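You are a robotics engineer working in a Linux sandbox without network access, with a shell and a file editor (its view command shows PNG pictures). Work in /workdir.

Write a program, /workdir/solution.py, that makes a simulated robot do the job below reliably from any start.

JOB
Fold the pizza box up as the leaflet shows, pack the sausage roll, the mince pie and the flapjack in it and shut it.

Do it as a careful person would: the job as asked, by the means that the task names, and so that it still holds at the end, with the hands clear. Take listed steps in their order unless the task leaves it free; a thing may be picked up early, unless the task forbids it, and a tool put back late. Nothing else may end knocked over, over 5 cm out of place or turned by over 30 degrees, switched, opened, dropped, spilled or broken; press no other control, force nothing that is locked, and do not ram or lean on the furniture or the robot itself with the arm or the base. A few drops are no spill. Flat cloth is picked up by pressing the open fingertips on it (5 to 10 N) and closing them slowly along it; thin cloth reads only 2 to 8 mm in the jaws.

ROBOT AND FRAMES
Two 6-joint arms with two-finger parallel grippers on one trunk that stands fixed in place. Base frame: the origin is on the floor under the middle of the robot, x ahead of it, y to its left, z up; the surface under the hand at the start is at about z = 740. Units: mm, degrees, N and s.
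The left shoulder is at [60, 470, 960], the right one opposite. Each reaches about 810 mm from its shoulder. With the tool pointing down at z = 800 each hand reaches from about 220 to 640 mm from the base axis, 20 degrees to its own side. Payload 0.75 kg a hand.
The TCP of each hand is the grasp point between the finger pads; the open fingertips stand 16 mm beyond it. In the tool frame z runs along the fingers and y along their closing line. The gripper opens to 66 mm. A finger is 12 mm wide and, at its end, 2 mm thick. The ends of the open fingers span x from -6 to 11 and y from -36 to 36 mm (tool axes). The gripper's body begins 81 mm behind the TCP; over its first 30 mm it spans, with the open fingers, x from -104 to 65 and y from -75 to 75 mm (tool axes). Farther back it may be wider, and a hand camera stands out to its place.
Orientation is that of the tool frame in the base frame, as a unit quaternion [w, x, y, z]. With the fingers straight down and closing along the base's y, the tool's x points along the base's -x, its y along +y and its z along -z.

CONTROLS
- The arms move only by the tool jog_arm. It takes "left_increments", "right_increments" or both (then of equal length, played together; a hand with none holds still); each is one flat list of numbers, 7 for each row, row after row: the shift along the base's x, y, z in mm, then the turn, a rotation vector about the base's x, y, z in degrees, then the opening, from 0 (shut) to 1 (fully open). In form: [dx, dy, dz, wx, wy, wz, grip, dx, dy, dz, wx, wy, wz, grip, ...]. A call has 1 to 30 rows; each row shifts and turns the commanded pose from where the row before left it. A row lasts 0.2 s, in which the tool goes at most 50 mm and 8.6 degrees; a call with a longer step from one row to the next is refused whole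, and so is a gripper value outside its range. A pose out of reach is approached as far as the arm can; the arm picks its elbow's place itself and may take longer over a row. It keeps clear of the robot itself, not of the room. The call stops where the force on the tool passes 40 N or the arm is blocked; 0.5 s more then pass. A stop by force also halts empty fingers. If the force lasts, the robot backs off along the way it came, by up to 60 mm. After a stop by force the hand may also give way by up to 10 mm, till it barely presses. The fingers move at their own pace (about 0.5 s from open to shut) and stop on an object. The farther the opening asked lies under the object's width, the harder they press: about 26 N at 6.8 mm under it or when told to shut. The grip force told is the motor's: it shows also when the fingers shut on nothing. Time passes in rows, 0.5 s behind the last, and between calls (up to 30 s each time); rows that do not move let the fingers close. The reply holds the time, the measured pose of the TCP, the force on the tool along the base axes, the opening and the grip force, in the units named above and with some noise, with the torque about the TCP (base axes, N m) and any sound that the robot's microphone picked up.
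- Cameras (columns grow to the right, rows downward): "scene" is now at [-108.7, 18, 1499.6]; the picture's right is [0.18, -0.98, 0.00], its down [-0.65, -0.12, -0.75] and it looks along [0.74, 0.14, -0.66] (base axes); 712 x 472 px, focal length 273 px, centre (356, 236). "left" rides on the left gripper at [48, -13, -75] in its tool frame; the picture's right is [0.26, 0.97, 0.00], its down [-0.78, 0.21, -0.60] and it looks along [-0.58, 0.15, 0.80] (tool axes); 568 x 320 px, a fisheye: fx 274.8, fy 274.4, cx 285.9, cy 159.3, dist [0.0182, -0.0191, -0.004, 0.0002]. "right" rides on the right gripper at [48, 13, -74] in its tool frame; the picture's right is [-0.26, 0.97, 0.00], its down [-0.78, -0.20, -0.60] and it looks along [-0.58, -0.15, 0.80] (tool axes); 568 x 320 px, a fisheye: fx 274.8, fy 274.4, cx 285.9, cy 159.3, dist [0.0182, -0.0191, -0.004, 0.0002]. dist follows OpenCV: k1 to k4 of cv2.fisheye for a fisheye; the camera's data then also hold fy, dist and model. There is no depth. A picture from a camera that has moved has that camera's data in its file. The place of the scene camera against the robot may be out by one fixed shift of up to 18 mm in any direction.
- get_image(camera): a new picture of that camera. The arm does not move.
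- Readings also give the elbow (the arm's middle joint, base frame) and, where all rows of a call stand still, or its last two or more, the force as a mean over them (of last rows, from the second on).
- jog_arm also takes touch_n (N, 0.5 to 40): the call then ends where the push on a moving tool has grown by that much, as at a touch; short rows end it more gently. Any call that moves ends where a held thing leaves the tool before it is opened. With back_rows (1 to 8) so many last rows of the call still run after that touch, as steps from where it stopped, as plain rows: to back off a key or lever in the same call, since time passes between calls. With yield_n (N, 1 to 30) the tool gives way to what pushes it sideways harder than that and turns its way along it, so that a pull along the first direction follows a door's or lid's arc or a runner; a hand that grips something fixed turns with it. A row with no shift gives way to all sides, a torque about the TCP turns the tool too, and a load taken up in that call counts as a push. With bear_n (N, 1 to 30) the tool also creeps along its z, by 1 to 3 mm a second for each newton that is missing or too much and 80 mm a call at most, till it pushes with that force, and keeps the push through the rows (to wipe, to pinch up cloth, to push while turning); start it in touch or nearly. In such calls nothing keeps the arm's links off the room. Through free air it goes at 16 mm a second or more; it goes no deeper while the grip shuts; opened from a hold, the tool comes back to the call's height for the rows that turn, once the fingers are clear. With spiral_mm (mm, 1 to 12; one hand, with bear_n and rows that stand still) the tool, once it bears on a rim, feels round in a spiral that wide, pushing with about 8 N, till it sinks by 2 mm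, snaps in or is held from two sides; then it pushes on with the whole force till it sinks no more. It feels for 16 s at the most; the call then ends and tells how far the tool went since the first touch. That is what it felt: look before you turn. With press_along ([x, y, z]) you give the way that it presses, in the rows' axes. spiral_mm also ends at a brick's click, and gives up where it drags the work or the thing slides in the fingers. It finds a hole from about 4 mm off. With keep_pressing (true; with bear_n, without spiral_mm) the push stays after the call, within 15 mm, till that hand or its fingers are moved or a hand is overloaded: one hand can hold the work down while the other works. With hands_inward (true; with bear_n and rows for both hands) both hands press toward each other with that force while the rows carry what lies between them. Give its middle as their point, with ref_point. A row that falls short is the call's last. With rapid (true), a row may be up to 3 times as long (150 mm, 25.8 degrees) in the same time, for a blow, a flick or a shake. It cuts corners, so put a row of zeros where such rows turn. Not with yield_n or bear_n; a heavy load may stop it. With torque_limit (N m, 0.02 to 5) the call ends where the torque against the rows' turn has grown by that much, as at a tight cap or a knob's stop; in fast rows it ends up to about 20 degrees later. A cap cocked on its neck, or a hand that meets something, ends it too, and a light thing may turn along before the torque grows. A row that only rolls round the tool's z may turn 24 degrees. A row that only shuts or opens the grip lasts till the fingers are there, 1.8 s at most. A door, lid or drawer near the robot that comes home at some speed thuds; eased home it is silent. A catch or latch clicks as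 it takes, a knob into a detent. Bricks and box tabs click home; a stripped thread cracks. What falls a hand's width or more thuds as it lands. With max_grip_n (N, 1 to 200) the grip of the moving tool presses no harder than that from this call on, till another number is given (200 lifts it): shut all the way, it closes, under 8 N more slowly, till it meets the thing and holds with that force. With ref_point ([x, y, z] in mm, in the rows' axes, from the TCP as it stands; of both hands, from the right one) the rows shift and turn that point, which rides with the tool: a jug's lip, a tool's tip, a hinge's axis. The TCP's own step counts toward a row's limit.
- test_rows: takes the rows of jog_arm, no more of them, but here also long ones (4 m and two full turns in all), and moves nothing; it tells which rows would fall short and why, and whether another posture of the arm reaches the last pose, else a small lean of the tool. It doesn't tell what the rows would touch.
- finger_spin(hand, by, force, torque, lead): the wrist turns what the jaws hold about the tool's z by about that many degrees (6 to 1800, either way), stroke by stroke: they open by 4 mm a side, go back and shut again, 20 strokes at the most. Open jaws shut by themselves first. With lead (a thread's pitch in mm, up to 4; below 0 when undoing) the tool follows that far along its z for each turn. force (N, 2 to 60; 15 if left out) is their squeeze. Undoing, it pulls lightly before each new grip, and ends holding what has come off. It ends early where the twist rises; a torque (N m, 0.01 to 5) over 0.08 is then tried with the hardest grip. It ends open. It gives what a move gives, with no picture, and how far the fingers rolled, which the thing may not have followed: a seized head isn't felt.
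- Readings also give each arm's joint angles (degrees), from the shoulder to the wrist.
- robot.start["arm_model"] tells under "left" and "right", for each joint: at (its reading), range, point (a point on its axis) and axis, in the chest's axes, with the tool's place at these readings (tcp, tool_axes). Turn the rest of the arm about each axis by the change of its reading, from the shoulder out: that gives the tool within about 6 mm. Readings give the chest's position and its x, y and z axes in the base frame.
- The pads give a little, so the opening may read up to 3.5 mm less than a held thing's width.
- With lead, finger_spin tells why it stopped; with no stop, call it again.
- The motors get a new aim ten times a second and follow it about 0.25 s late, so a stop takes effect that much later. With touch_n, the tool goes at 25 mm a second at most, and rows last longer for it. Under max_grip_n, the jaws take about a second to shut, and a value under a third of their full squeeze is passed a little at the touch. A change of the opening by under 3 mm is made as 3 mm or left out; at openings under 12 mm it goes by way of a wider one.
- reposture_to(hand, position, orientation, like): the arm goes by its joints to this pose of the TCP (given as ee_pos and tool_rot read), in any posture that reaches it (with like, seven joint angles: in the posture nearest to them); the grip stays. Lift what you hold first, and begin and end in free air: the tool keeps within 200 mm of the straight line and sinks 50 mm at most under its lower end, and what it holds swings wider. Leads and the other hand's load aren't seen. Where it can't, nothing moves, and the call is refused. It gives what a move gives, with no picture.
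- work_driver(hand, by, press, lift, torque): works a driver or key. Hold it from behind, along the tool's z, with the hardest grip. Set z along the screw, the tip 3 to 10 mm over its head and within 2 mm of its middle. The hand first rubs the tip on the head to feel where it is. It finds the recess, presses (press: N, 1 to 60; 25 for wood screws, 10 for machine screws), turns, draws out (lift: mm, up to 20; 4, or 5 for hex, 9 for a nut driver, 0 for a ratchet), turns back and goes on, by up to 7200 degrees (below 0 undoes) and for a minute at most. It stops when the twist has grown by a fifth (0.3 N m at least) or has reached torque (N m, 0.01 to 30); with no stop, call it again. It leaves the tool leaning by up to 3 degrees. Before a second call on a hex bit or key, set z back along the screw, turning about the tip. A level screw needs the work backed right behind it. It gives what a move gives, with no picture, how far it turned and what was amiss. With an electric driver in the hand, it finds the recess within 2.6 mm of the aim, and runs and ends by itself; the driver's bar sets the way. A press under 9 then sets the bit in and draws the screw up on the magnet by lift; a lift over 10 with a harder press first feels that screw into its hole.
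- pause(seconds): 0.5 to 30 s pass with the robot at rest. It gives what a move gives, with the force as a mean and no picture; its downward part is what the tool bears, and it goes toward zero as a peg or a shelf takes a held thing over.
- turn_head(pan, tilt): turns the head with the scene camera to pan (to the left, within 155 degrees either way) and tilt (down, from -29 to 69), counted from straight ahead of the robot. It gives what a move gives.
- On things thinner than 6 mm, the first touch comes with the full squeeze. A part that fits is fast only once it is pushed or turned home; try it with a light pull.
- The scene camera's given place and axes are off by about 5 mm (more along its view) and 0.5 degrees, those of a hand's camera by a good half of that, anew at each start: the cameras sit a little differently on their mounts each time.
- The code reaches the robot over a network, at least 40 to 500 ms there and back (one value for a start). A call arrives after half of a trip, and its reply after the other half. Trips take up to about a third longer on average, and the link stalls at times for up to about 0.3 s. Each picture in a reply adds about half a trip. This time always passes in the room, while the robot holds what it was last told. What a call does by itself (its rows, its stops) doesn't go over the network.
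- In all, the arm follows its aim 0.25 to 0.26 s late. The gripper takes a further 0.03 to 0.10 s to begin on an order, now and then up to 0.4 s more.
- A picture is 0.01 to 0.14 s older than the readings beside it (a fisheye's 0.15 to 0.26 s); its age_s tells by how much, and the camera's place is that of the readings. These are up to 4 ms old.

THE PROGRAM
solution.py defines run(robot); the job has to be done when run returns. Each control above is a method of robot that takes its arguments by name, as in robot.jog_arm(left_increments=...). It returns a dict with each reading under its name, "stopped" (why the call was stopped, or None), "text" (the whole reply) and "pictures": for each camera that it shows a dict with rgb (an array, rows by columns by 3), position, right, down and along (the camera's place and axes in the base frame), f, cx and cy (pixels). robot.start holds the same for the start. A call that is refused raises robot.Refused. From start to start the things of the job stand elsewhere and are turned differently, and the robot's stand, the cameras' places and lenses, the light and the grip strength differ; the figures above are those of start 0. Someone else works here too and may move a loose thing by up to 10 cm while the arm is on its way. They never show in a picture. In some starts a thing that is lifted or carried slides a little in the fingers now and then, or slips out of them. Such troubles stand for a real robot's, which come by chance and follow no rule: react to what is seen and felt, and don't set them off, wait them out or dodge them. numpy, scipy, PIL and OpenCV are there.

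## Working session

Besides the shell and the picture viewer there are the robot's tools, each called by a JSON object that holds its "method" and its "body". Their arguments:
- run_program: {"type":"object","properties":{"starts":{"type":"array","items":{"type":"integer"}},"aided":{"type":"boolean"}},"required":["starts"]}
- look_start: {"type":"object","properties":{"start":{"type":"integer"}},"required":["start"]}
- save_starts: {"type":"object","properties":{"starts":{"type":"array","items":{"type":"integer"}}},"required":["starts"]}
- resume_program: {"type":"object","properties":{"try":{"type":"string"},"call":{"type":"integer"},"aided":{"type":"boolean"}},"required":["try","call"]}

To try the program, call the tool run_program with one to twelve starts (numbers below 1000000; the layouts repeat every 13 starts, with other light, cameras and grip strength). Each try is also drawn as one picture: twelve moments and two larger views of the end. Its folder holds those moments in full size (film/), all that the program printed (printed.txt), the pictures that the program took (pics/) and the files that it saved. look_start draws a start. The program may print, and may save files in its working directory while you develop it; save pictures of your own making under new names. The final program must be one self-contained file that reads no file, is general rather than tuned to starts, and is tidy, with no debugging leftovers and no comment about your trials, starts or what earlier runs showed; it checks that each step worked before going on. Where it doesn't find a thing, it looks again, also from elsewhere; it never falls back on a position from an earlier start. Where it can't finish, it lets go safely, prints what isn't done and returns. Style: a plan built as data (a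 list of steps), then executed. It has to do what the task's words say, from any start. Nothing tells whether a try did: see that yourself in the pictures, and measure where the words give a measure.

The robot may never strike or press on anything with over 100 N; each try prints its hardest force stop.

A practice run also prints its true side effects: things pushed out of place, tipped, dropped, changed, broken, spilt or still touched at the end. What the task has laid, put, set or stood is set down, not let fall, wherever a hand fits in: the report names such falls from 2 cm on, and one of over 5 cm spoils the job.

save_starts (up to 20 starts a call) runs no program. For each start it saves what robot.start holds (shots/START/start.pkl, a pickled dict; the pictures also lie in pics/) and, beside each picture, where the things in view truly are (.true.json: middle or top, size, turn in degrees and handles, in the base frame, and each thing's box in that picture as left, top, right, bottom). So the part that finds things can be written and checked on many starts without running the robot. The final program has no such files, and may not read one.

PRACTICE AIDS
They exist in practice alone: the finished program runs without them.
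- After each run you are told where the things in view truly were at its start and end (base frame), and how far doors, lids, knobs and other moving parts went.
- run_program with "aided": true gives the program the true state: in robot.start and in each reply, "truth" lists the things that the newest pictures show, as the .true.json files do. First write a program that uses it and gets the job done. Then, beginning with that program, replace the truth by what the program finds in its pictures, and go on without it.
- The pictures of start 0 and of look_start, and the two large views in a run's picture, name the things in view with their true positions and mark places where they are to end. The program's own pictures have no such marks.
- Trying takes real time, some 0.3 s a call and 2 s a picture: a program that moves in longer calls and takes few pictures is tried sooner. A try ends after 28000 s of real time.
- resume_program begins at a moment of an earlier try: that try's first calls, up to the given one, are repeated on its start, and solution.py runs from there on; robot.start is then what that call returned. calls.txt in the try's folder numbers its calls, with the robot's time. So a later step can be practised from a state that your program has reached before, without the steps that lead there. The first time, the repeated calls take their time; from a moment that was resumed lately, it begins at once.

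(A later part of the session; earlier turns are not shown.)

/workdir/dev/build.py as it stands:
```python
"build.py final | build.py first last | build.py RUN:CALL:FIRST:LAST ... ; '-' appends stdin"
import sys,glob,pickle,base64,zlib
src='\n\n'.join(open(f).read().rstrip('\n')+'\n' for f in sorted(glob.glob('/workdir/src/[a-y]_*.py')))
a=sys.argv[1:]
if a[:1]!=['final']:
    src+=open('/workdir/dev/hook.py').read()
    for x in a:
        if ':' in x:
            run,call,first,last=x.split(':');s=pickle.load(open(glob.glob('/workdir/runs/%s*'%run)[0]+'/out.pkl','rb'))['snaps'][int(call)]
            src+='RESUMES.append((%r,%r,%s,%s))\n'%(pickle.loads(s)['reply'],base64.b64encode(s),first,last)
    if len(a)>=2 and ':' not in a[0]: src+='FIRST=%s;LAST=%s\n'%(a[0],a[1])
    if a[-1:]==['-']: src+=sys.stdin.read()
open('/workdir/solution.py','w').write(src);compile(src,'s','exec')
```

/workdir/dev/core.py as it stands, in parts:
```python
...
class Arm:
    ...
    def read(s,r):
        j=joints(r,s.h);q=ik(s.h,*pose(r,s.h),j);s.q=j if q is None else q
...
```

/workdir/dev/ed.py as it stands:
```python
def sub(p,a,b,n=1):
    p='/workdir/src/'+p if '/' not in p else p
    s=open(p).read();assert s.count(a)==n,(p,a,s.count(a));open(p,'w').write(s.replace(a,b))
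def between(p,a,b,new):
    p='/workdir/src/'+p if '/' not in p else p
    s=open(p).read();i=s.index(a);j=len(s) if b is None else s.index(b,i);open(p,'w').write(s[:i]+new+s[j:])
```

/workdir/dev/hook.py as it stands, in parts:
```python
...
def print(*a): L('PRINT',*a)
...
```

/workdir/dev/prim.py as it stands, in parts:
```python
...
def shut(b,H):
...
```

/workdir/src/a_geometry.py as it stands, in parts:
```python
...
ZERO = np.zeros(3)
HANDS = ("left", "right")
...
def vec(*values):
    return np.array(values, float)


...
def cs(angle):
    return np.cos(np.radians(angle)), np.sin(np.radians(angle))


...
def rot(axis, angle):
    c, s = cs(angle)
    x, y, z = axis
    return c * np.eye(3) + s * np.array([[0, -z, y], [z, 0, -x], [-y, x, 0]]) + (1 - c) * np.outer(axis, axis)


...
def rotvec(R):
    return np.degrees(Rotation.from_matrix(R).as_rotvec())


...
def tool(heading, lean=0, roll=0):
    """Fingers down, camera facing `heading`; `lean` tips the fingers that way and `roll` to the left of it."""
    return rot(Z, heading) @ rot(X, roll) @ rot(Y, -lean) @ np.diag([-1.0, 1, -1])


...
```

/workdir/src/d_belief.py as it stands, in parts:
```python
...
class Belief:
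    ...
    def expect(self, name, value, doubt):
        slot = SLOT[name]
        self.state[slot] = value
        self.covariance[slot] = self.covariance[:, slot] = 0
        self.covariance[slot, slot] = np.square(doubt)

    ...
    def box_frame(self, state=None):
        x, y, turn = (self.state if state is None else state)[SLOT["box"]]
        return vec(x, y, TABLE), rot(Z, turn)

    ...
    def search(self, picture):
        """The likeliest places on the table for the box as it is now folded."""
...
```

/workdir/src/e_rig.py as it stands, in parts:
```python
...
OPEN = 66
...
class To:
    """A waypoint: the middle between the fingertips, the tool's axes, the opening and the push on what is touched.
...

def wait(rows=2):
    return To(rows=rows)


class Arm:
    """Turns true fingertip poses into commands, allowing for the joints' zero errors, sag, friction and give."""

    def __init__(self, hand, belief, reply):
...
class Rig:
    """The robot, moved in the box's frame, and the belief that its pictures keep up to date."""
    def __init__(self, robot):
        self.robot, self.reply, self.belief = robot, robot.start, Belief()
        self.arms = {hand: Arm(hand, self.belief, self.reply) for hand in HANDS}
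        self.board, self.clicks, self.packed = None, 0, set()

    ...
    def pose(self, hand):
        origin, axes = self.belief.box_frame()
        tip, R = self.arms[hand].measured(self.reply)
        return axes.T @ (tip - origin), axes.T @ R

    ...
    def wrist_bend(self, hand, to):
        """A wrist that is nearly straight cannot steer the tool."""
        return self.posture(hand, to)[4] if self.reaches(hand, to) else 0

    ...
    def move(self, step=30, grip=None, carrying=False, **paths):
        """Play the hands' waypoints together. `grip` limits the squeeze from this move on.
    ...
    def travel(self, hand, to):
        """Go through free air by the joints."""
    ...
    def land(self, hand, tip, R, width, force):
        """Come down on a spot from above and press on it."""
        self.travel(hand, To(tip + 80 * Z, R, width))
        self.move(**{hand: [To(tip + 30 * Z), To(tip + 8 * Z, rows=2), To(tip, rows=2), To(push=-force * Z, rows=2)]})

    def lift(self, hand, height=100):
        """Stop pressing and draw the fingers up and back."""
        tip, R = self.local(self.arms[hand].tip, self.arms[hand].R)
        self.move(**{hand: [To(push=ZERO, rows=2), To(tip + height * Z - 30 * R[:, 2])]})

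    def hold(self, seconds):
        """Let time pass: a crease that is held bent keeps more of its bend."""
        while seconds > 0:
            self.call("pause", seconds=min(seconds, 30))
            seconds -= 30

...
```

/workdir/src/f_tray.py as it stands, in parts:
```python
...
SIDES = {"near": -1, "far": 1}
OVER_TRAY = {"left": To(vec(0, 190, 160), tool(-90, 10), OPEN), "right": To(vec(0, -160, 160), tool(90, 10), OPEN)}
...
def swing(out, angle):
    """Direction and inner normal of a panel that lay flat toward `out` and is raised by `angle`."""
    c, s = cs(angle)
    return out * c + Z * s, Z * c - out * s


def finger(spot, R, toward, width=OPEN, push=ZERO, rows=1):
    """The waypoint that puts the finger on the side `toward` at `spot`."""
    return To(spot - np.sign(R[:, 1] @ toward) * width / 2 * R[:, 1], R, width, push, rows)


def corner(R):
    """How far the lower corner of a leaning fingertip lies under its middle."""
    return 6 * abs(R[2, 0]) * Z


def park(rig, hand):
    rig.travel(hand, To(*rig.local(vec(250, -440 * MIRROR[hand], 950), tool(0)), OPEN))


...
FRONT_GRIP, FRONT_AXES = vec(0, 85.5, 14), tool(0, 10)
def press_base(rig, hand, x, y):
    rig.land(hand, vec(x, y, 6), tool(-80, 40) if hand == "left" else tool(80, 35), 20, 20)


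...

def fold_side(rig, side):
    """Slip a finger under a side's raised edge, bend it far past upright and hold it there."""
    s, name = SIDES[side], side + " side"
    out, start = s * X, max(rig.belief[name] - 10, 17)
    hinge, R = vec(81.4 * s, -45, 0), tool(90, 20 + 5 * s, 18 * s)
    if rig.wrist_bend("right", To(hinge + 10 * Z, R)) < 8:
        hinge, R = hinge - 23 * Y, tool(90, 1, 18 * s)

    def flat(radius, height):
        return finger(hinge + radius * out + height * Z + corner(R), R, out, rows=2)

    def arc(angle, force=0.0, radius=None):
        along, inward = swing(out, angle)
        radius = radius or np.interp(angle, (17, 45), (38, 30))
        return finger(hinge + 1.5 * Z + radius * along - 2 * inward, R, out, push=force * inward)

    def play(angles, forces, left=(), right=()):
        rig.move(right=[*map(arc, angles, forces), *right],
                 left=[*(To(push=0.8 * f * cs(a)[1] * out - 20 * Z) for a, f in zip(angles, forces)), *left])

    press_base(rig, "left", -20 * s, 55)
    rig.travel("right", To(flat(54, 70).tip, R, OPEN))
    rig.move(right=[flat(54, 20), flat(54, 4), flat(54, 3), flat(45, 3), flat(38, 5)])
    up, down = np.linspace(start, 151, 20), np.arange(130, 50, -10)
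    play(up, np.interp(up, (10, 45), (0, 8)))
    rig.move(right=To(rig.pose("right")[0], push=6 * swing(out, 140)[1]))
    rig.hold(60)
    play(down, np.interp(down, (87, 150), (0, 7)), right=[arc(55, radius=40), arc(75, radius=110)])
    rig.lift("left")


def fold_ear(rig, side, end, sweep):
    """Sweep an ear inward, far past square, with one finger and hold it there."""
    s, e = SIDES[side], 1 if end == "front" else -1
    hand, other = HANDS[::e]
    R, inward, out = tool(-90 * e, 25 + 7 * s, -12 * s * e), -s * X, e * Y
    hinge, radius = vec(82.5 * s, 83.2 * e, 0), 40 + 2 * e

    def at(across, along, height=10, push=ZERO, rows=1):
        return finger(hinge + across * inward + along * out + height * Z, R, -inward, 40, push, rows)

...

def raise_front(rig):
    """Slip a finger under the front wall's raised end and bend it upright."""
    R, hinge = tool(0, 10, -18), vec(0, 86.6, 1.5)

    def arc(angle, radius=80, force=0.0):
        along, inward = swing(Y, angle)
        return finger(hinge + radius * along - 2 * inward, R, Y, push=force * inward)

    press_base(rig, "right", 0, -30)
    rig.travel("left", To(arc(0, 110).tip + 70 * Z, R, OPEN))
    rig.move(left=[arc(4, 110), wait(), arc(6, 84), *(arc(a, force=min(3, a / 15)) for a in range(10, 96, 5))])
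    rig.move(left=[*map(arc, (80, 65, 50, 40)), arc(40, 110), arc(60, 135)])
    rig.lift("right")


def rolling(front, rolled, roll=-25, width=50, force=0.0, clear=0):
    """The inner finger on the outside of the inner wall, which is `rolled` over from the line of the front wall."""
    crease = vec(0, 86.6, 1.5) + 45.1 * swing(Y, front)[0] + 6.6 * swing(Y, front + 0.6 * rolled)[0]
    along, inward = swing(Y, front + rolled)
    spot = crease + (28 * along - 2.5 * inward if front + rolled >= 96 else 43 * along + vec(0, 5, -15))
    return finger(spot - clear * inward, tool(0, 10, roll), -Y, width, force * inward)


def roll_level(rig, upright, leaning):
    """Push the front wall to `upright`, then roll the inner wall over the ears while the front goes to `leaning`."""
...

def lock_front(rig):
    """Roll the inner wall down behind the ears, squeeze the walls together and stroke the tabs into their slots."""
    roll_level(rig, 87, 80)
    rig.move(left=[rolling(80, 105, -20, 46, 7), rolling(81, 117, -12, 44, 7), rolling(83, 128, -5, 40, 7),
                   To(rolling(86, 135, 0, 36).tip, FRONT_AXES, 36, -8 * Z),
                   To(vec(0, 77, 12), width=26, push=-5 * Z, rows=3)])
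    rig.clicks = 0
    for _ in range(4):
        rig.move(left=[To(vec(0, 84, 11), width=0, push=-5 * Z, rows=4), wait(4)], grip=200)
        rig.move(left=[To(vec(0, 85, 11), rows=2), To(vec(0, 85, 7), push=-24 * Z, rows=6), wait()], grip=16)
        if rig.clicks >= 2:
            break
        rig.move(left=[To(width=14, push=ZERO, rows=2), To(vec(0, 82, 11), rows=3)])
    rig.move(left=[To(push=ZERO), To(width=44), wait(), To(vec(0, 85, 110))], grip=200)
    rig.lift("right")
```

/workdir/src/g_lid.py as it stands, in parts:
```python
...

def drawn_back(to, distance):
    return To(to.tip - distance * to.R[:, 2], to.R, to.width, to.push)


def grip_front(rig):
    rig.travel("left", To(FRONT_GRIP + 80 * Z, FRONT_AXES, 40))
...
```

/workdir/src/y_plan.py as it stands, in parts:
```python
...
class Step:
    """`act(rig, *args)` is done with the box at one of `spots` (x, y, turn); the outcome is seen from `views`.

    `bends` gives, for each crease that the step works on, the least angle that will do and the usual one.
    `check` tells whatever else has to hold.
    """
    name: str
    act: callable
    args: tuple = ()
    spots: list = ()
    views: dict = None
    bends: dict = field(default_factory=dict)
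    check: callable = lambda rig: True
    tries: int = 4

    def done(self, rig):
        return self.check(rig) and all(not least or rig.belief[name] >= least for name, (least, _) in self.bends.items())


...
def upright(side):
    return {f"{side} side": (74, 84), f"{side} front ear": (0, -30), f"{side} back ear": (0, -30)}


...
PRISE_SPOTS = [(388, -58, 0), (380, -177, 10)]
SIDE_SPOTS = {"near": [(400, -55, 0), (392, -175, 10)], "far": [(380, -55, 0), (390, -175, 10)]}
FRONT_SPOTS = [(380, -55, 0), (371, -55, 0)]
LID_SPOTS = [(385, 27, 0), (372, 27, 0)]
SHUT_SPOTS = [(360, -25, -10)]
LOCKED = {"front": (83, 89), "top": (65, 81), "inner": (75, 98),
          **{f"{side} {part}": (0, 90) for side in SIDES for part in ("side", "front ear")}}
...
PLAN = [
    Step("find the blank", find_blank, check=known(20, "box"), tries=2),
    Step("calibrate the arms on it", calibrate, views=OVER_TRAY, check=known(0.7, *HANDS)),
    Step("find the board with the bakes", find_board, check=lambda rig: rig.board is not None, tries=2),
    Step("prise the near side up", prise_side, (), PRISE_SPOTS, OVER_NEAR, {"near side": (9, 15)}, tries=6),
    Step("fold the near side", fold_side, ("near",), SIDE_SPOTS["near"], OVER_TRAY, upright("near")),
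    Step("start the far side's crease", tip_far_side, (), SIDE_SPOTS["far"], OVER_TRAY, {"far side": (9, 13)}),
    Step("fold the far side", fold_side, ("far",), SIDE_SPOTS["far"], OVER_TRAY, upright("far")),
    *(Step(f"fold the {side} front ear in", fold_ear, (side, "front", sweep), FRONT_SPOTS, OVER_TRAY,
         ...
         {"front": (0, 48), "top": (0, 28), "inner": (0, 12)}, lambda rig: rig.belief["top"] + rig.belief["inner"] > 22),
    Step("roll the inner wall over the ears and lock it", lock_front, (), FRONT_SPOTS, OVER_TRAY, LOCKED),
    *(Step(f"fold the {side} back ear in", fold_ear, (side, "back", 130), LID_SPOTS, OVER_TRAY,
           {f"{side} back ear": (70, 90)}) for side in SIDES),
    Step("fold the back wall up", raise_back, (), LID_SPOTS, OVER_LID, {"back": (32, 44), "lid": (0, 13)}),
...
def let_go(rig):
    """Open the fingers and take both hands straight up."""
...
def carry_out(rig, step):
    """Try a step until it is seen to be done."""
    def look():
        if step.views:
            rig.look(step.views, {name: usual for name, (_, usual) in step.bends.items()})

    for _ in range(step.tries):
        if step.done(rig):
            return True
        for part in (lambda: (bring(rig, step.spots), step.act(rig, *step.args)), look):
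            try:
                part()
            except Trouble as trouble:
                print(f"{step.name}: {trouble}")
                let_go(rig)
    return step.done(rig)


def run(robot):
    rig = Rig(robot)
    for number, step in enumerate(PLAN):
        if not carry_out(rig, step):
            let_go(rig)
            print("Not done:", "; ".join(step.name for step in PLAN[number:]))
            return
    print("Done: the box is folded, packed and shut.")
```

```bash
cd /workdir && cat dev/ed.py && cat > /tmp/e1.py <<'E'
exec(open('/workdir/dev/ed.py').read())
F='f_tray'
between(F,'def fold_side(','def raise_front(','''def fold_side(rig, side):
    """Slip a finger under a side's raised edge, bend it far past upright and hold it there; farther at each try.

    Card keeps six tenths of the bend that it is held at. The push is eased as the crease gives.
    """
    s, name = SIDES[side], side + " side"
    out, start, goal = s * X, max(rig.belief[name] - 10, 17), 144 - 2 * s + 2 * rig.attempt
    hinge, R = vec(81.4 * s, -45, 0), tool(90, 20 + 5 * s, 18 * s)
    if rig.wrist_bend("right", To(hinge + 10 * Z, R)) < 8:
        hinge, R = hinge - 23 * Y, tool(90, 1, 18 * s)

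    def flat(radius, height):
        return finger(hinge + radius * out + height * Z + corner(R), R, out, rows=2)

    def arc(angle, force=0.0, radius=None):
        along, inward = swing(out, angle)
        radius = radius or np.interp(angle, (17, 45), (38, 30))
        return finger(hinge + 1.5 * Z + radius * along - 2 * inward, R, out, push=force * inward)

    def play(angles, forces, right=()):
        rig.move(right=[*map(arc, angles, forces), *right],
                 left=[To(push=0.8 * f * cs(a)[1] * out - 20 * Z) for a, f in zip(angles, forces)])

    def lag():
        """By how many degrees the finger is short of the goal."""
        tip, axes = rig.pose("right")
        miss = arc(goal).tip - tip + s * OPEN / 2 * np.sign(R[0, 1]) * (R - axes)[:, 1]
        return np.degrees(miss @ swing(out, goal)[1] / 30)

    press_base(rig, "left", -20 * s, 55)
    rig.travel("right", To(flat(54, 70).tip, R, OPEN))
    rig.move(right=[flat(54, 20), flat(54, 4), flat(54, 3), flat(45, 3), flat(38, 5)])
    up, down, force = np.linspace(start, goal, 20), np.arange(130, 50, -10), 8
    play(up, np.interp(up, (10, 45), (0, force)))
    for _ in range(9):
        force = np.clip(force + 0.22 * lag(), 2, 20)
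        play([goal], [force])
        rig.hold(3.5)
    play(down, np.interp(down, (87, 150), (0, 7)), right=[arc(55, radius=40), arc(75, radius=110)])
    rig.lift("left")


def fold_ear(rig, side, end, sweep):
    """Sweep an ear inward, far past square, with one finger and hold it there."""
    s, e = SIDES[side], 1 if end == "front" else -1
    hand, other = HANDS[::e]
    inward, out = -s * X, e * Y
    hinge, radius = vec(82.5 * s, 83.2 * e, 0), 40 + 2 * e

    def at(across, along, height=10, push=ZERO, roll=12, width=40):
        R = tool(-90 * e, 25 + 7 * s, -roll * s * e)
        return finger(hinge + across * inward + along * out + height * Z, R, -inward, width, push)

    def arc(angle, force=0):
        """Outside the box the hand rolls toward it, and opens so far that the idle finger stays within the ear."""
        c, sn = cs(angle)
        behind, roll = 2 + 5 * abs(sn), np.interp(angle, (-60, 50), (-12, 12))
        across = radius * sn - behind * c
        return at(across, radius * c + behind * sn, 10 + max(0, -roll), force * (c * inward - sn * out), roll,
                  max(40, 15 - across))

    if end == "front":
        press_base(rig, other, 0, -45)
    else:
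        rig.land(other, vec(-35 * s, 25, 5), tool(-90, 12), 44, 22)
    start = min(0, rig.belief[f"{side} {end} ear"]) - 30
    first = arc(start)
    rig.travel(hand, To(first.tip - 65 * first.R[:, 2], first.R, first.width))
    rig.move(**{hand: [wait(), first, wait(1), *(arc(a, 2) for a in np.linspace(start + 15, 110, 13)),
                       arc(sweep + 8 * rig.attempt, 3)]}, step=20)
    rig.hold(30)
    path = [*map(arc, range(110, 69, -10)), at(35, 45), at(35, 55, 62)]
    if end == "front":
        path += [at(-25, -25, 62), at(-25, -25, 30), at(-8, -25, 30), at(2, -25, 30, 1.5 * inward), wait(),
                 at(-15, -25, 30), at(-15, -25, 70)]
    rig.move(**{hand: path}, step=20)
    rig.lift(other, 80)


''')
s=open('/workdir/src/f_tray.py').read();i=s.index('def lock_front(')
open('/workdir/src/f_tray.py','w').write(s[:i]+'''def roll_level_again(rig):
    """An inner wall that is bent far already gives no hold; the outer finger pushes the front wall itself upright."""
    def propping(front, width=OPEN, clear=0):
        along, inward = swing(Y, front)
        return finger(vec(0, 86.6, 1.5) + 36 * along - (2 + clear) * inward, tool(0, 10, -28), Y, width,
                      (0 if clear else 2.5) * inward)

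    front = rig.belief["front"]
    press_base(rig, "right", 0, -30)
    rig.travel("left", drawn_back(propping(front - 8, clear=8), 80))
    rig.move(left=[propping(front - 8, clear=8), *map(propping, np.linspace(front, 88, 8)),
                   *(propping(88, width) for width in (58, 50, 42))])


def stroke_tabs(rig):
    """With the front wall between the fingers: squeeze its layers together and stroke the tabs into their slots."""
    for _ in range(5):
        rig.move(left=[To(vec(0, 84, 11), width=0, push=-5 * Z, rows=4), wait(4)], grip=200)
        rig.move(left=[To(vec(0, 85, 11), rows=2), To(vec(0, 85, 7), push=-24 * Z, rows=6), wait()], grip=16)
        if rig.clicks >= 2:
            break
        rig.move(left=[To(push=ZERO, rows=3), To(width=14, rows=2), wait(), To(vec(0, 82, 11), rows=3)])
    rig.move(left=[To(push=ZERO, rows=2), To(width=44), wait(), To(vec(0, 85, 110))], grip=200)
    rig.lift("right")


def lock_front(rig):
    """Roll the inner wall over and down behind the ears."""
    if rig.belief["top"] + rig.belief["inner"] < 70:
        roll_level(rig, 87, 80)
    else:
        roll_level_again(rig)
    rig.clicks = 0
    rig.move(left=[rolling(80, 105, -20, 46, 7), rolling(81, 117, -12, 44, 7), rolling(83, 128, -5, 40, 7),
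                   To(rolling(86, 135, 0, 36).tip, FRONT_AXES, 36, -8 * Z),
                   To(vec(0, 77, 12), width=26, push=-5 * Z, rows=3)])
    stroke_tabs(rig)


def seat_tabs(rig):
    press_base(rig, "right", 0, -30)
    rig.travel("left", To(FRONT_GRIP + 80 * Z, FRONT_AXES, 30))
    rig.move(left=To(FRONT_GRIP))
    stroke_tabs(rig)
''')
sub('g_lid','''def drawn_back(to, distance):
    return To(to.tip - distance * to.R[:, 2], to.R, to.width, to.push)


''','')
sub('e_rig','''def wait(rows=2):
    return To(rows=rows)
''','''def wait(rows=2):
    return To(rows=rows)


def drawn_back(to, distance):
    return To(to.tip - distance * to.R[:, 2], to.R, to.width, to.push)
''')
sub(F,'''    first = arc(start)
    rig.travel(hand, To(first.tip - 65 * first.R[:, 2], first.R, first.width))
    rig.move(**{hand: [wait(), first, wait(1),''','''    rig.travel(hand, drawn_back(arc(start), 68))
    rig.move(**{hand: [wait(), arc(start), wait(1),''')
sub('e_rig','self.board, self.clicks, self.packed = None, 0, set()','self.board, self.packed, self.clicks, self.attempt = None, set(), 0, 0')
P='y_plan'
sub(P,'''    `check` tells whatever else has to hold.
''','''    `check` tells whatever else has to hold. If a step that is not `vital` fails, the job goes on without it.
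''')
sub(P,'    tries: int = 4\n','    tries: int = 4\n    vital: bool = True\n')
sub(P,'''    return {f"{side} side": (74, 84), f"{side} front ear": (0, -30), f"{side} back ear": (0, -30)}''',
'''    """A side that is bent far enough to stay upright has had its ears pushed outward."""
    return {f"{side} side": (83.5 + 2.5 * SIDES[side], 86), f"{side} front ear": (0, -30), f"{side} back ear": (0, -30)}''')
sub(P,'OVER_TRAY, upright("near")),','OVER_TRAY, upright("near"), tries=6),')
sub(P,'OVER_TRAY, upright("far")),','OVER_TRAY, upright("far"), tries=6),')
sub(P,'(371, -55, 0)','(358, -55, 0)');sub(P,'(372, 27, 0)','(358, 27, 0)')
sub(P,'''    Step("roll the inner wall over the ears and lock it", lock_front, (), FRONT_SPOTS, OVER_TRAY, LOCKED),
''','''    Step("roll the inner wall over the ears", lock_front, (), FRONT_SPOTS, OVER_TRAY, LOCKED),
    Step("click its tabs home", seat_tabs, (), FRONT_SPOTS, OVER_TRAY, check=lambda rig: rig.clicks >= 2, tries=2,
         vital=False),
''')
sub(P,'for _ in range(step.tries):','for rig.attempt in range(step.tries):')
s=open('/workdir/src/y_plan.py').read();i=s.index('def run(')
open('/workdir/src/y_plan.py','w').write(s[:i]+'''def run(robot):
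    rig, undone = Rig(robot), []
    for number, step in enumerate(PLAN):
        if carry_out(rig, step):
            continue
        let_go(rig)
        undone += PLAN[number:] if step.vital else [step]
        if step.vital:
            break
    print("Not done: " + "; ".join(step.name for step in undone) if undone else "The box is folded, packed and shut.")
''')
E
python /tmp/e1.py && python dev/dry2.py 12
```

```text
def sub(p,a,b,n=1):
    p='/workdir/src/'+p if '/' not in p else p
    s=open(p).read();assert s.count(a)==n,(p,a,s.count(a));open(p,'w').write(s.replace(a,b))
def between(p,a,b,new):
    p='/workdir/src/'+p if '/' not in p else p
    s=open(p).read();i=s.index(a);j=len(s) if b is None else s.index(b,i);open(p,'w').write(s[:i]+new+s[j:])Traceback (most recent call last):
  File "/tmp/e1.py", line 3, in <module>
    between(F,'def fold_side(','def raise_front(','''def fold_side(rig, side):
    ~~~~~~~^^^^^^^^^^^^^^^^^^^^^^^^^^^^^^^^^^^^^^^^^^^^^^^^^^^^^^^^^^^^^^^^^^^
        """Slip a finger under a side's raised edge, bend it far past upright and hold it there; farther at each try.
        ^^^^^^^^^^^^^^^^^^^^^^^^^^^^^^^^^^^^^^^^^^^^^^^^^^^^^^^^^^^^^^^^^^^^^^^^^^^^^^^^^^^^^^^^^^^^^^^^^^^^^^^^^^^^^
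    ...<76 lines>...
    
    
    ''')
    ^^^^
  File "<string>", line 6, in between
FileNotFoundError: [Errno 2] No such file or directory: '/workdir/src/f_tray'
```

```bash
cd /workdir && sed -i "s/F='f_tray'/F='f_tray.py'/; s/sub('g_lid'/sub('g_lid.py'/; s/sub('e_rig'/sub('e_rig.py'/; s/P='y_plan'/P='y_plan.py'/" /tmp/e1.py && cat >> /tmp/e1.py <<'E'
sub(F,'''    def arc(angle, force=0.0, radius=None):
        along, inward = swing(out, angle)
        radius = radius or np.interp(angle, (17, 45), (38, 30))
        return finger(hinge + 1.5 * Z + radius * along - 2 * inward, R, out, push=force * inward)
''','''    def arc(angle, force=0.0, radius=None, axes=R):
        along, inward = swing(out, angle)
        radius = radius or np.interp(angle, (17, 45), (38, 30))
        return finger(hinge + 1.5 * Z + radius * along - 2 * inward, axes, out, push=force * inward)
''')
sub(F,'''        miss = arc(goal).tip - tip + s * OPEN / 2 * np.sign(R[0, 1]) * (R - axes)[:, 1]
        return np.degrees(miss @ swing(out, goal)[1] / 30)
''','''        return np.degrees((arc(goal, axes=axes).tip - tip) @ swing(out, goal)[1] / 30)
''')
E
python /tmp/e1.py && python dev/dry2.py 12; grep -hE "LOOK look<look.*[nf]be=[0-9]{2}" runs/06[45]*/log.txt | sed 's/.*\] //' | tr '\n' ';'
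```

```text
0 find the blank         [ 407. -197.  -52.] c4 l: lim 42(j3) q5 73 st 0 r 282 dk 119 r: lim 42(j3) q5 73 st 0 r 282 dk 119
1 calibrate the arms on  [ 407. -197.  -52.] c4 l: lim 1(j2) q5 39 st 0 r 602 dk 63 r: lim 30(j3) q5 39 st 0 r 472 dk 69
3 prise the near side up [ 380. -177.   10.] c11 l: lim 1(j2) q5 16 st 10 r 593 dk -6 r: lim 25(j2) q5 13 st 8 r 439 dk 7
4 fold the near side     [ 392. -175.   10.] c5 l: lim 5(j2) q5 21 st 6 r 548 dk 65 r: lim 38(j3) q5 13 st 10 r 413 dk -5
5 start the far side's c [ 392. -175.   10.] c5 l: lim 0(j2) q5 32 st 11 r 599 dk 131 r: lim 10(j5) q5 30 st 10 r 549 dk 49
6 fold the far side      [ 392. -175.   10.] c12 l: lim 8(j2) q5 17 st 6 r 537 dk 52 r: lim 10(j2) q5 63 st 4 r 555 dk 167
7 fold the near front ea [358. -55.   0.] c9 l: lim 8(j2) q5 18 st 6 r 541 dk -1 r: lim 31(j2) q5 17 st 9 r 403 dk 48
8 fold the far front ear [358. -55.   0.] c7 l: lim 11(j2) q5 24 st 8 r 554 dk 129 r: lim 31(j2) q5 20 st 9 r 403 dk 70
9 start the front wall's [358. -55.   0.] c7 l: lim 26(j2) q5 15 st 6 r 451 dk 52 r: lim 31(j2) q5 20 st 27 r 511 dk 13
10 fold the front wall up [358. -55.   0.] c7 l: lim 32(j2) q5 20 st 6 r 494 dk 83 r: lim 30(j2) q5 19 st 9 r 403 dk 70
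11 crease the wall top    [358. -55.   0.] c7 l: lim 32(j2) q5 15 st 11 r 451 dk 78 r: lim 30(j2) q5 19 st 9 r 403 dk 70
12 roll the inner wall ov [358. -55.   0.] c11 l: lim 17(j2) q5 19 st 10 r 524 dk 78 r: lim 30(j2) q5 19 st 9 r 403 dk 70
13 click its tabs home    [358. -55.   0.] c11 l: lim 17(j2) q5 52 st 5 r 524 dk 77 r: lim 30(j2) q5 19 st 9 r 403 dk 70
14 fold the near back ear [358.  27.   0.] c11 l: lim 19(j2) q5 42 st 5 r 521 dk 81 r: lim 31(j2) q5 16 st 7 r 452 dk 20
15 fold the far back ear  [358.  27.   0.] c11 l: lim 26(j2) q5 38 st 5 r 467 dk 53 r: lim 21(j2) q5 23 st 4 r 490 dk 133
16 fold the back wall up  [358.  27.   0.] c11 l: lim 30(j2) q5 26 st 6 r 456 dk 81 r: lim 37(j2) q5 19 st 11 r 535 dk 84
17 fold the far wing in   [358.  27.   0.] c11 l: lim 30(j2) q5 42 st 5 r 456 dk 81 r: lim 19(j6) q5 47 st 5 r 523 dk 137
18 fold the near wing in  [358.  27.   0.] c11 l: lim 30(j2) q5 42 st 5 r 456 dk 81 r: lim 33(j6) q5 26 st 5 r 376 dk 47
19 fold the flap in       [358.  27.   0.] c11 l: lim 30(j2) q5 42 st 5 r 456 dk 81 r: lim 14(j5) q5 42 st 7 r 551 dk 95
20 crease the flap past s [358.  27.   0.] c11 l: lim 30(j2) q5 42 st 5 r 456 dk 81 r: lim 44(j2) q5 32 st 11 r 493 dk 95
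21 pack the sausage roll  [358.  27.   0.] c11 l: lim 1(j2) q5 43 st 8 r 598 dk 126 r: lim 48(j3) q5 54 st 0 r 307 dk 137
22 pack the mince pie     [358.  27.   0.] c11 l: lim 1(j2) q5 43 st 10 r 599 dk 94 r: lim 48(j3) q5 54 st 0 r 307 dk 137
23 pack the flapjack      [358.  27.   0.] c11 l: lim 9(j2) q5 35 st 5 r 565 dk 62 r: lim 48(j3) q5 54 st 0 r 307 dk 137
24 lower the lid with its [360. -25. -10.] c6 l: lim 8(j6) q5 26 st 12 r 522 dk 44 r: lim 18(j2) q5 58 st 7 r 541 dk 122
25 press the lid shut     [360. -25. -10.] c6 l: lim 25(j2) q5 47 st 5 r 537 dk 95 r: lim 57(j3) q5 51 st 0 r 347 dk 100
to=94/81 nbe=102/104;to=93/81 in=104/98 fbe=95/96;to=98/80 nbe=100/102;to=97/80 nfe=95/90 fbe=93/95;to=96/81 nbe=95/102 fw=54/56;to=98/82 nbe=88/102;to=97/82 nbe=86/102;to=97/82 nbe=88/102;to=88/81 in=92/98 ba=89/91 li=70/67 nbe=91/102 nw=88/86 fw=85/87;to=98/80 in=91/99 nbe=104/104;to=98/80 in=89/99 fbe=93/93;to=91/80 in=91/99 nbe=103/104;to=90/80 in=91/99 nfe=96/90 fbe=94/94;to=86/80 nfe=98/90 nbe=104/104;to=87/80 nfe=98/90 fbe=96/96;to=88/81 in=92/98 nbe=99/103;to=87/81 in=92/98 fbe=99/102;to=92/82 in=86/96 ba=41/~42 fl=52/54 fbe=96/102;to=95/80 in=93/99 nfe=81/90 nbe=103/103;to=96/80 in=92/99 nfe=82/90 fbe=102/100;to=95/74 in=93/104 nfe=96/90 nbe=103/104;to=95/74 in=93/104 nfe=96/90 fbe=95/94;
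```

```bash
cd /workdir && cat > /tmp/e2.py <<'E'
exec(open('/workdir/dev/ed.py').read())
F='f_tray.py'
sub(F,'def at(across, along, height=10, push=ZERO, roll=12, width=40):','def at(across, along, height=10, push=ZERO, roll=0, width=40):')
sub(F,'at(35, 45), at(35, 55, 62)]','at(35, 45, roll=12), at(35, 55, 62, roll=12)]')
sub('y_plan.py','''fold_ear, (side, "back", 130), LID_SPOTS, OVER_TRAY,
           {f"{side} back ear": (70, 90)}) for side in SIDES),''','''fold_ear, (side, "back", sweep), LID_SPOTS, OVER_TRAY,
           {f"{side} back ear": (70, 90)}) for side, sweep in (("near", 116), ("far", 128))),''')
E
python /tmp/e2.py && python dev/dry2.py 12 | sed -n '7p' && python dev/build.py 0 None - <<'E'
HULL=np.array([*product(np.linspace(-104,65,5),np.linspace(-75,75,5),(-81,-111))])
def exp(rig):
    def ear(e,ang):
        c,sn=cs(ang);radius=40+2*e;behind,roll=2+5*abs(sn),np.interp(ang,(-60,50),(-12,12));across=radius*sn-behind*c
        return finger(vec(-82.5+across,e*(83.2+radius*c+behind*sn),10+max(0,-roll)),tool(-90*e,18,roll*e),-X,max(40,15-across))
    R1,R2=tool(90,1,-18),tool(90,15,-18)
    cases=[('side12','right',(392,-175,10),finger(vec(-135.4,-68,3),R1,-X)),('side','right',(400,-55,0),finger(vec(-135.4,-45,4),R2,-X)),
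     ('prise12','right',(380,-177,10),To(vec(-98.4,-45,3.5),rot(Y,-4.5)@tool(90,10))),
     ('nfe-30','left',(358,-55,0),ear(1,-30)),('nfe-70','left',(358,-55,0),ear(1,-70)),('nfe0','left',(358,-55,0),ear(1,5)),('nbe-70','right',(358,27,0),ear(-1,-70)),('nbe-30','right',(358,27,0),ear(-1,-30)),
     ('push','left',(358,-55,0),finger(vec(-107.5,58,30),tool(-90,18),-X,40)),('old','left',(363,-56,2),finger(vec(-110,115,10),tool(-90,18,12),-X,40)),
     ('tipfront','right',(358,-55,0),To(vec(-82,-45,20),tool(90,30))),('drag','left',(386,-188,-16),To(vec(-50,70,5),tool(-60,38)))]
    for name,hand,spot,to in cases:
        rig.belief.expect('box',vec(*spot)+40*X,1)
        try:
            park(rig,'left');park(rig,'right')
            rig.travel(hand,To(to.tip+100*Z,to.R));o,ax=rig.belief.box_frame();p,R=rig.arms[hand].commanded
            goal=o+ax@(to.tip-16*to.R[:,2]);P=goal-40*X+HULL@(ax@to.R).T
            r=robot_.test_rows(**{hand+'_increments':[*map(float,goal-p),*map(float,rotvec(ax@to.R@R.T)),1]+[-3,0,0,0,0,0,1]*29})
            m=re.search(r'row (\d+)',r['text']);_print(name,'hull x %.0f z %.0f'%tuple(P[np.maximum(P[:,0]-188,P[:,2]-833).argmin()][[0,2]]),'margin',m and (int(m[1])-2)*3-40,r['text'][:130].replace('\n',' '))
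        except Exception as e: _print(name,'ERR',e)
_r=run
def run(robot):
    global robot_;robot_=robot;_r(robot)
E
```

```text
7 fold the near front ea [358. -55.   0.] c9 l: lim 8(j2) q5 18 st 6 r 541 dk 12 r: lim 31(j2) q5 17 st 9 r 403 dk 48
```

{"method": "run_program", "body": {"starts": [12], "aided": true}}

```text
start 12: the program ran to its end; ended at 73 s after 48 calls; force stops 0; side effects: none; picture: runs/066_start12/film.png
truly, at the start (base frame, mm): pizza box middle [407.0, -197.0, 742.0], turned 128.0 degrees; sausage roll middle [546.0, 7.0, 759.0], turned -20.0 degrees; pizza box inside top [405.0, -198.0, 743.0], turned 128.0 degrees; mince pie middle [581.0, 84.0, 759.0], turned -24.0 degrees; flapjack middle [616.0, 162.0, 757.0], turned -29.0 degrees; pizza box right side middle [343.0, -114.0, 742.0], turned to -0.0 degrees (shut 90.0, open 0.0); slate board middle [581.0, 84.0, 744.0], turned -24.0 degrees; pizza box right back ear middle [257.0, -181.0, 742.0], turned to -0.0 degrees (shut 90.0, open 0.0); pizza box right front ear middle [431.0, -46.0, 742.0], turned to -0.0 degrees (shut 90.0, open 0.0); pizza box back wall middle [320.0, -263.0, 742.0], turned to -0.0 degrees (shut 90.0, open 0.0); pizza box front wall middle [493.0, -130.0, 742.0], turned to -0.0 degrees (shut 90.0, open 0.0); pizza box wall top middle [514.0, -114.0, 742.0], turned to 0.0 degrees (shut 90.0, open 0.0); pizza box right lid wing middle [178.0, -254.0, 741.0], turned to 0.0 degrees (shut 90.0, open 0.0); pizza box left side middle [470.0, -279.0, 742.0], turned to -0.0 degrees (shut 90.0, open 0.0); pizza box lid middle [238.0, -327.0, 741.0], turned to 0.0 degrees (shut 90.0, open 0.0); pizza box inner wall middle [534.0, -99.0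, 742.0], turned to 0.0 degrees (shut 90.0, open 0.0)
truly, at the end (base frame, mm): pizza box middle [407.0, -197.0, 742.0], turned 128.0 degrees; sausage roll middle [546.0, 7.0, 759.0], turned -20.0 degrees; pizza box inside top [405.0, -198.0, 743.0], turned 128.0 degrees; mince pie middle [581.0, 84.0, 759.0], turned -24.0 degrees; flapjack middle [616.0, 162.0, 757.0], turned -29.0 degrees; pizza box right front ear middle [431.0, -46.0, 742.0], turned to -0.0 degrees (shut 90.0, open 0.0); pizza box right side middle [343.0, -114.0, 742.0], turned to -0.0 degrees (shut 90.0, open 0.0); pizza box front wall middle [493.0, -130.0, 742.0], turned to -0.0 degrees (shut 90.0, open 0.0); pizza box wall top middle [514.0, -114.0, 742.0], turned to 0.0 degrees (shut 90.0, open 0.0); pizza box inner wall middle [534.0, -99.0, 742.0], turned to 0.0 degrees (shut 90.0, open 0.0); pizza box right back ear middle [257.0, -181.0, 742.0], turned to -0.0 degrees (shut 90.0, open 0.0); pizza box back wall middle [320.0, -263.0, 742.0], turned to -0.0 degrees (shut 90.0, open 0.0); pizza box left front ear middle [559.0, -211.0, 742.0], turned to -0.0 degrees (shut 90.0, open 0.0); pizza box left lid wing middle [293.0, -404.0, 741.0], turned to 0.0 degrees (shut 90.0, open 0.0); pizza box left side middle [470.0, -279.0, 742.0], turned to -0.0 degrees (shut 90.0, open 0.0); pizza box lid flap middle [159.0, -388.0, 741.0], turned to -0.0 degrees (shut 90.0, open 0.0)
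truly, parts that move: pizza box right side turns from 90 (shut) to 0 (open) degrees: -0 at the start, -0 to -0 on the way, -0 at the end; pizza box right back ear turns from 90 (shut) to 0 (open) degrees: -0 at the start, -0 to -0 on the way, -0 at the end; pizza box right front ear turns from 90 (shut) to 0 (open) degrees: -0 at the start, -0 to -0 on the way, -0 at the end; pizza box back wall turns from 90 (shut) to 0 (open) degrees: -0 at the start, -0 to -0 on the way, -0 at the end; pizza box front wall turns from 90 (shut) to 0 (open) degrees: -0 at the start, -0 to -0 on the way, -0 at the end; pizza box wall top turns from 90 (shut) to 0 (open) degrees: 0 at the start, 0 to 0 on the way, 0 at the end; pizza box right lid wing turns from 90 (shut) to 0 (open) degrees: 0 at the start, 0 to 0 on the way, 0 at the end; pizza box left side turns from 90 (shut) to 0 (open) degrees: -0 at the start, -0 to -0 on the way, -0 at the end
side12 hull x 183 z 824 margin 17 right hand would fall short: row 21, 22, 23, 24, 25, 26, 27, 28, 29, 30 (row 21: the arm would meet the robot's body; short by 3.0
side hull x 191 z 835 margin 14 right hand would fall short: row 20, 21, 22, 23, 24, 25, 26, 27, 28, 29, 30 (row 20: the arm would meet the robot's body; short by
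prise12 hull x 201 z 844 margin 32 right hand would fall short: row 26, 27, 28, 29, 30 (row 26: the arm would meet the robot's body; short by 4.0 mm and 0.0 degrees;
nfe-30 hull x 203 z 833 margin 41 left hand would fall short: row 29, 30 (row 29: the arm would meet the robot's body; short by 6.0 mm and 0.0 degrees; no clear pos
nfe-70 hull x 203 z 842 margin 38 left hand would fall short: row 28, 29, 30 (row 28: the arm would meet the robot's body; short by 5.0 mm and 0.0 degrees; no clear
nfe0 hull x 217 z 862 margin 41 left hand would fall short: row 29, 30 (row 29: the arm would meet the robot's body; short by 4.0 mm and 0.0 degrees; no clear pos
nbe-70 hull x 205 z 843 margin 41 right hand would fall short: row 29, 30 (row 29: the arm would meet the robot's body; short by 6.0 mm and 0.0 degrees; no clear po
nbe-30 hull x 205 z 833 margin 41 right hand would fall short: row 29, 30 (row 29: the arm would meet the robot's body; short by 4.0 mm and 0.0 degrees; no clear po
push hull x 196 z 842 margin 35 left hand would fall short: row 27, 28, 29, 30 (row 27: the arm would meet the robot's body; short by 6.0 mm and 0.0 degrees; no c
old hull x 176 z 822 margin -4 left hand would fall short: row 14, 15, 16, 17, 18, 19, 20, 21, 22, 23, 24, 25, 26, 27, 28, 29, 30 (row 14: the arm would meet the
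tipfront hull x 201 z 833 margin 26 right hand would fall short: row 24, 25, 26, 27, 28, 29, 30 (row 24: the arm would meet the robot's body; short by 6.0 mm and 0.0 
drag hull x 253 z 805 margin None every row is in reach
```

```bash
cd /workdir && sed -i 's/"near": \[(400, -55, 0)/"near": [(404, -55, 0)/' src/y_plan.py && python dev/dry2.py 0 | sed -n '4p;7,8p;14,15p' && python dev/build.py 0 None
```

```text
4 fold the near side     [404. -55.   0.] c37 l: lim 9(j2) q5 24 st 5 r 559 dk 99 r: lim 36(j2) q5 14 st 6 r 438 dk 6
7 fold the near front ea [380. -55.   0.] c42 l: lim 26(j2) q5 20 st 6 r 480 dk 29 r: lim 30(j2) q5 22 st 8 r 419 dk 92
8 fold the far front ear [380. -55.   0.] c42 l: lim 14(j2) q5 27 st 5 r 542 dk 148 r: lim 30(j2) q5 22 st 8 r 419 dk 92
14 fold the near back ear [385.  27.   0.] c51 l: lim 16(j2) q5 44 st 5 r 532 dk 103 r: lim 30(j2) q5 18 st 6 r 471 dk 47
15 fold the far back ear  [385.  27.   0.] c51 l: lim 23(j2) q5 41 st 5 r 482 dk 79 r: lim 18(j2) q5 26 st 4 r 509 dk 151
```

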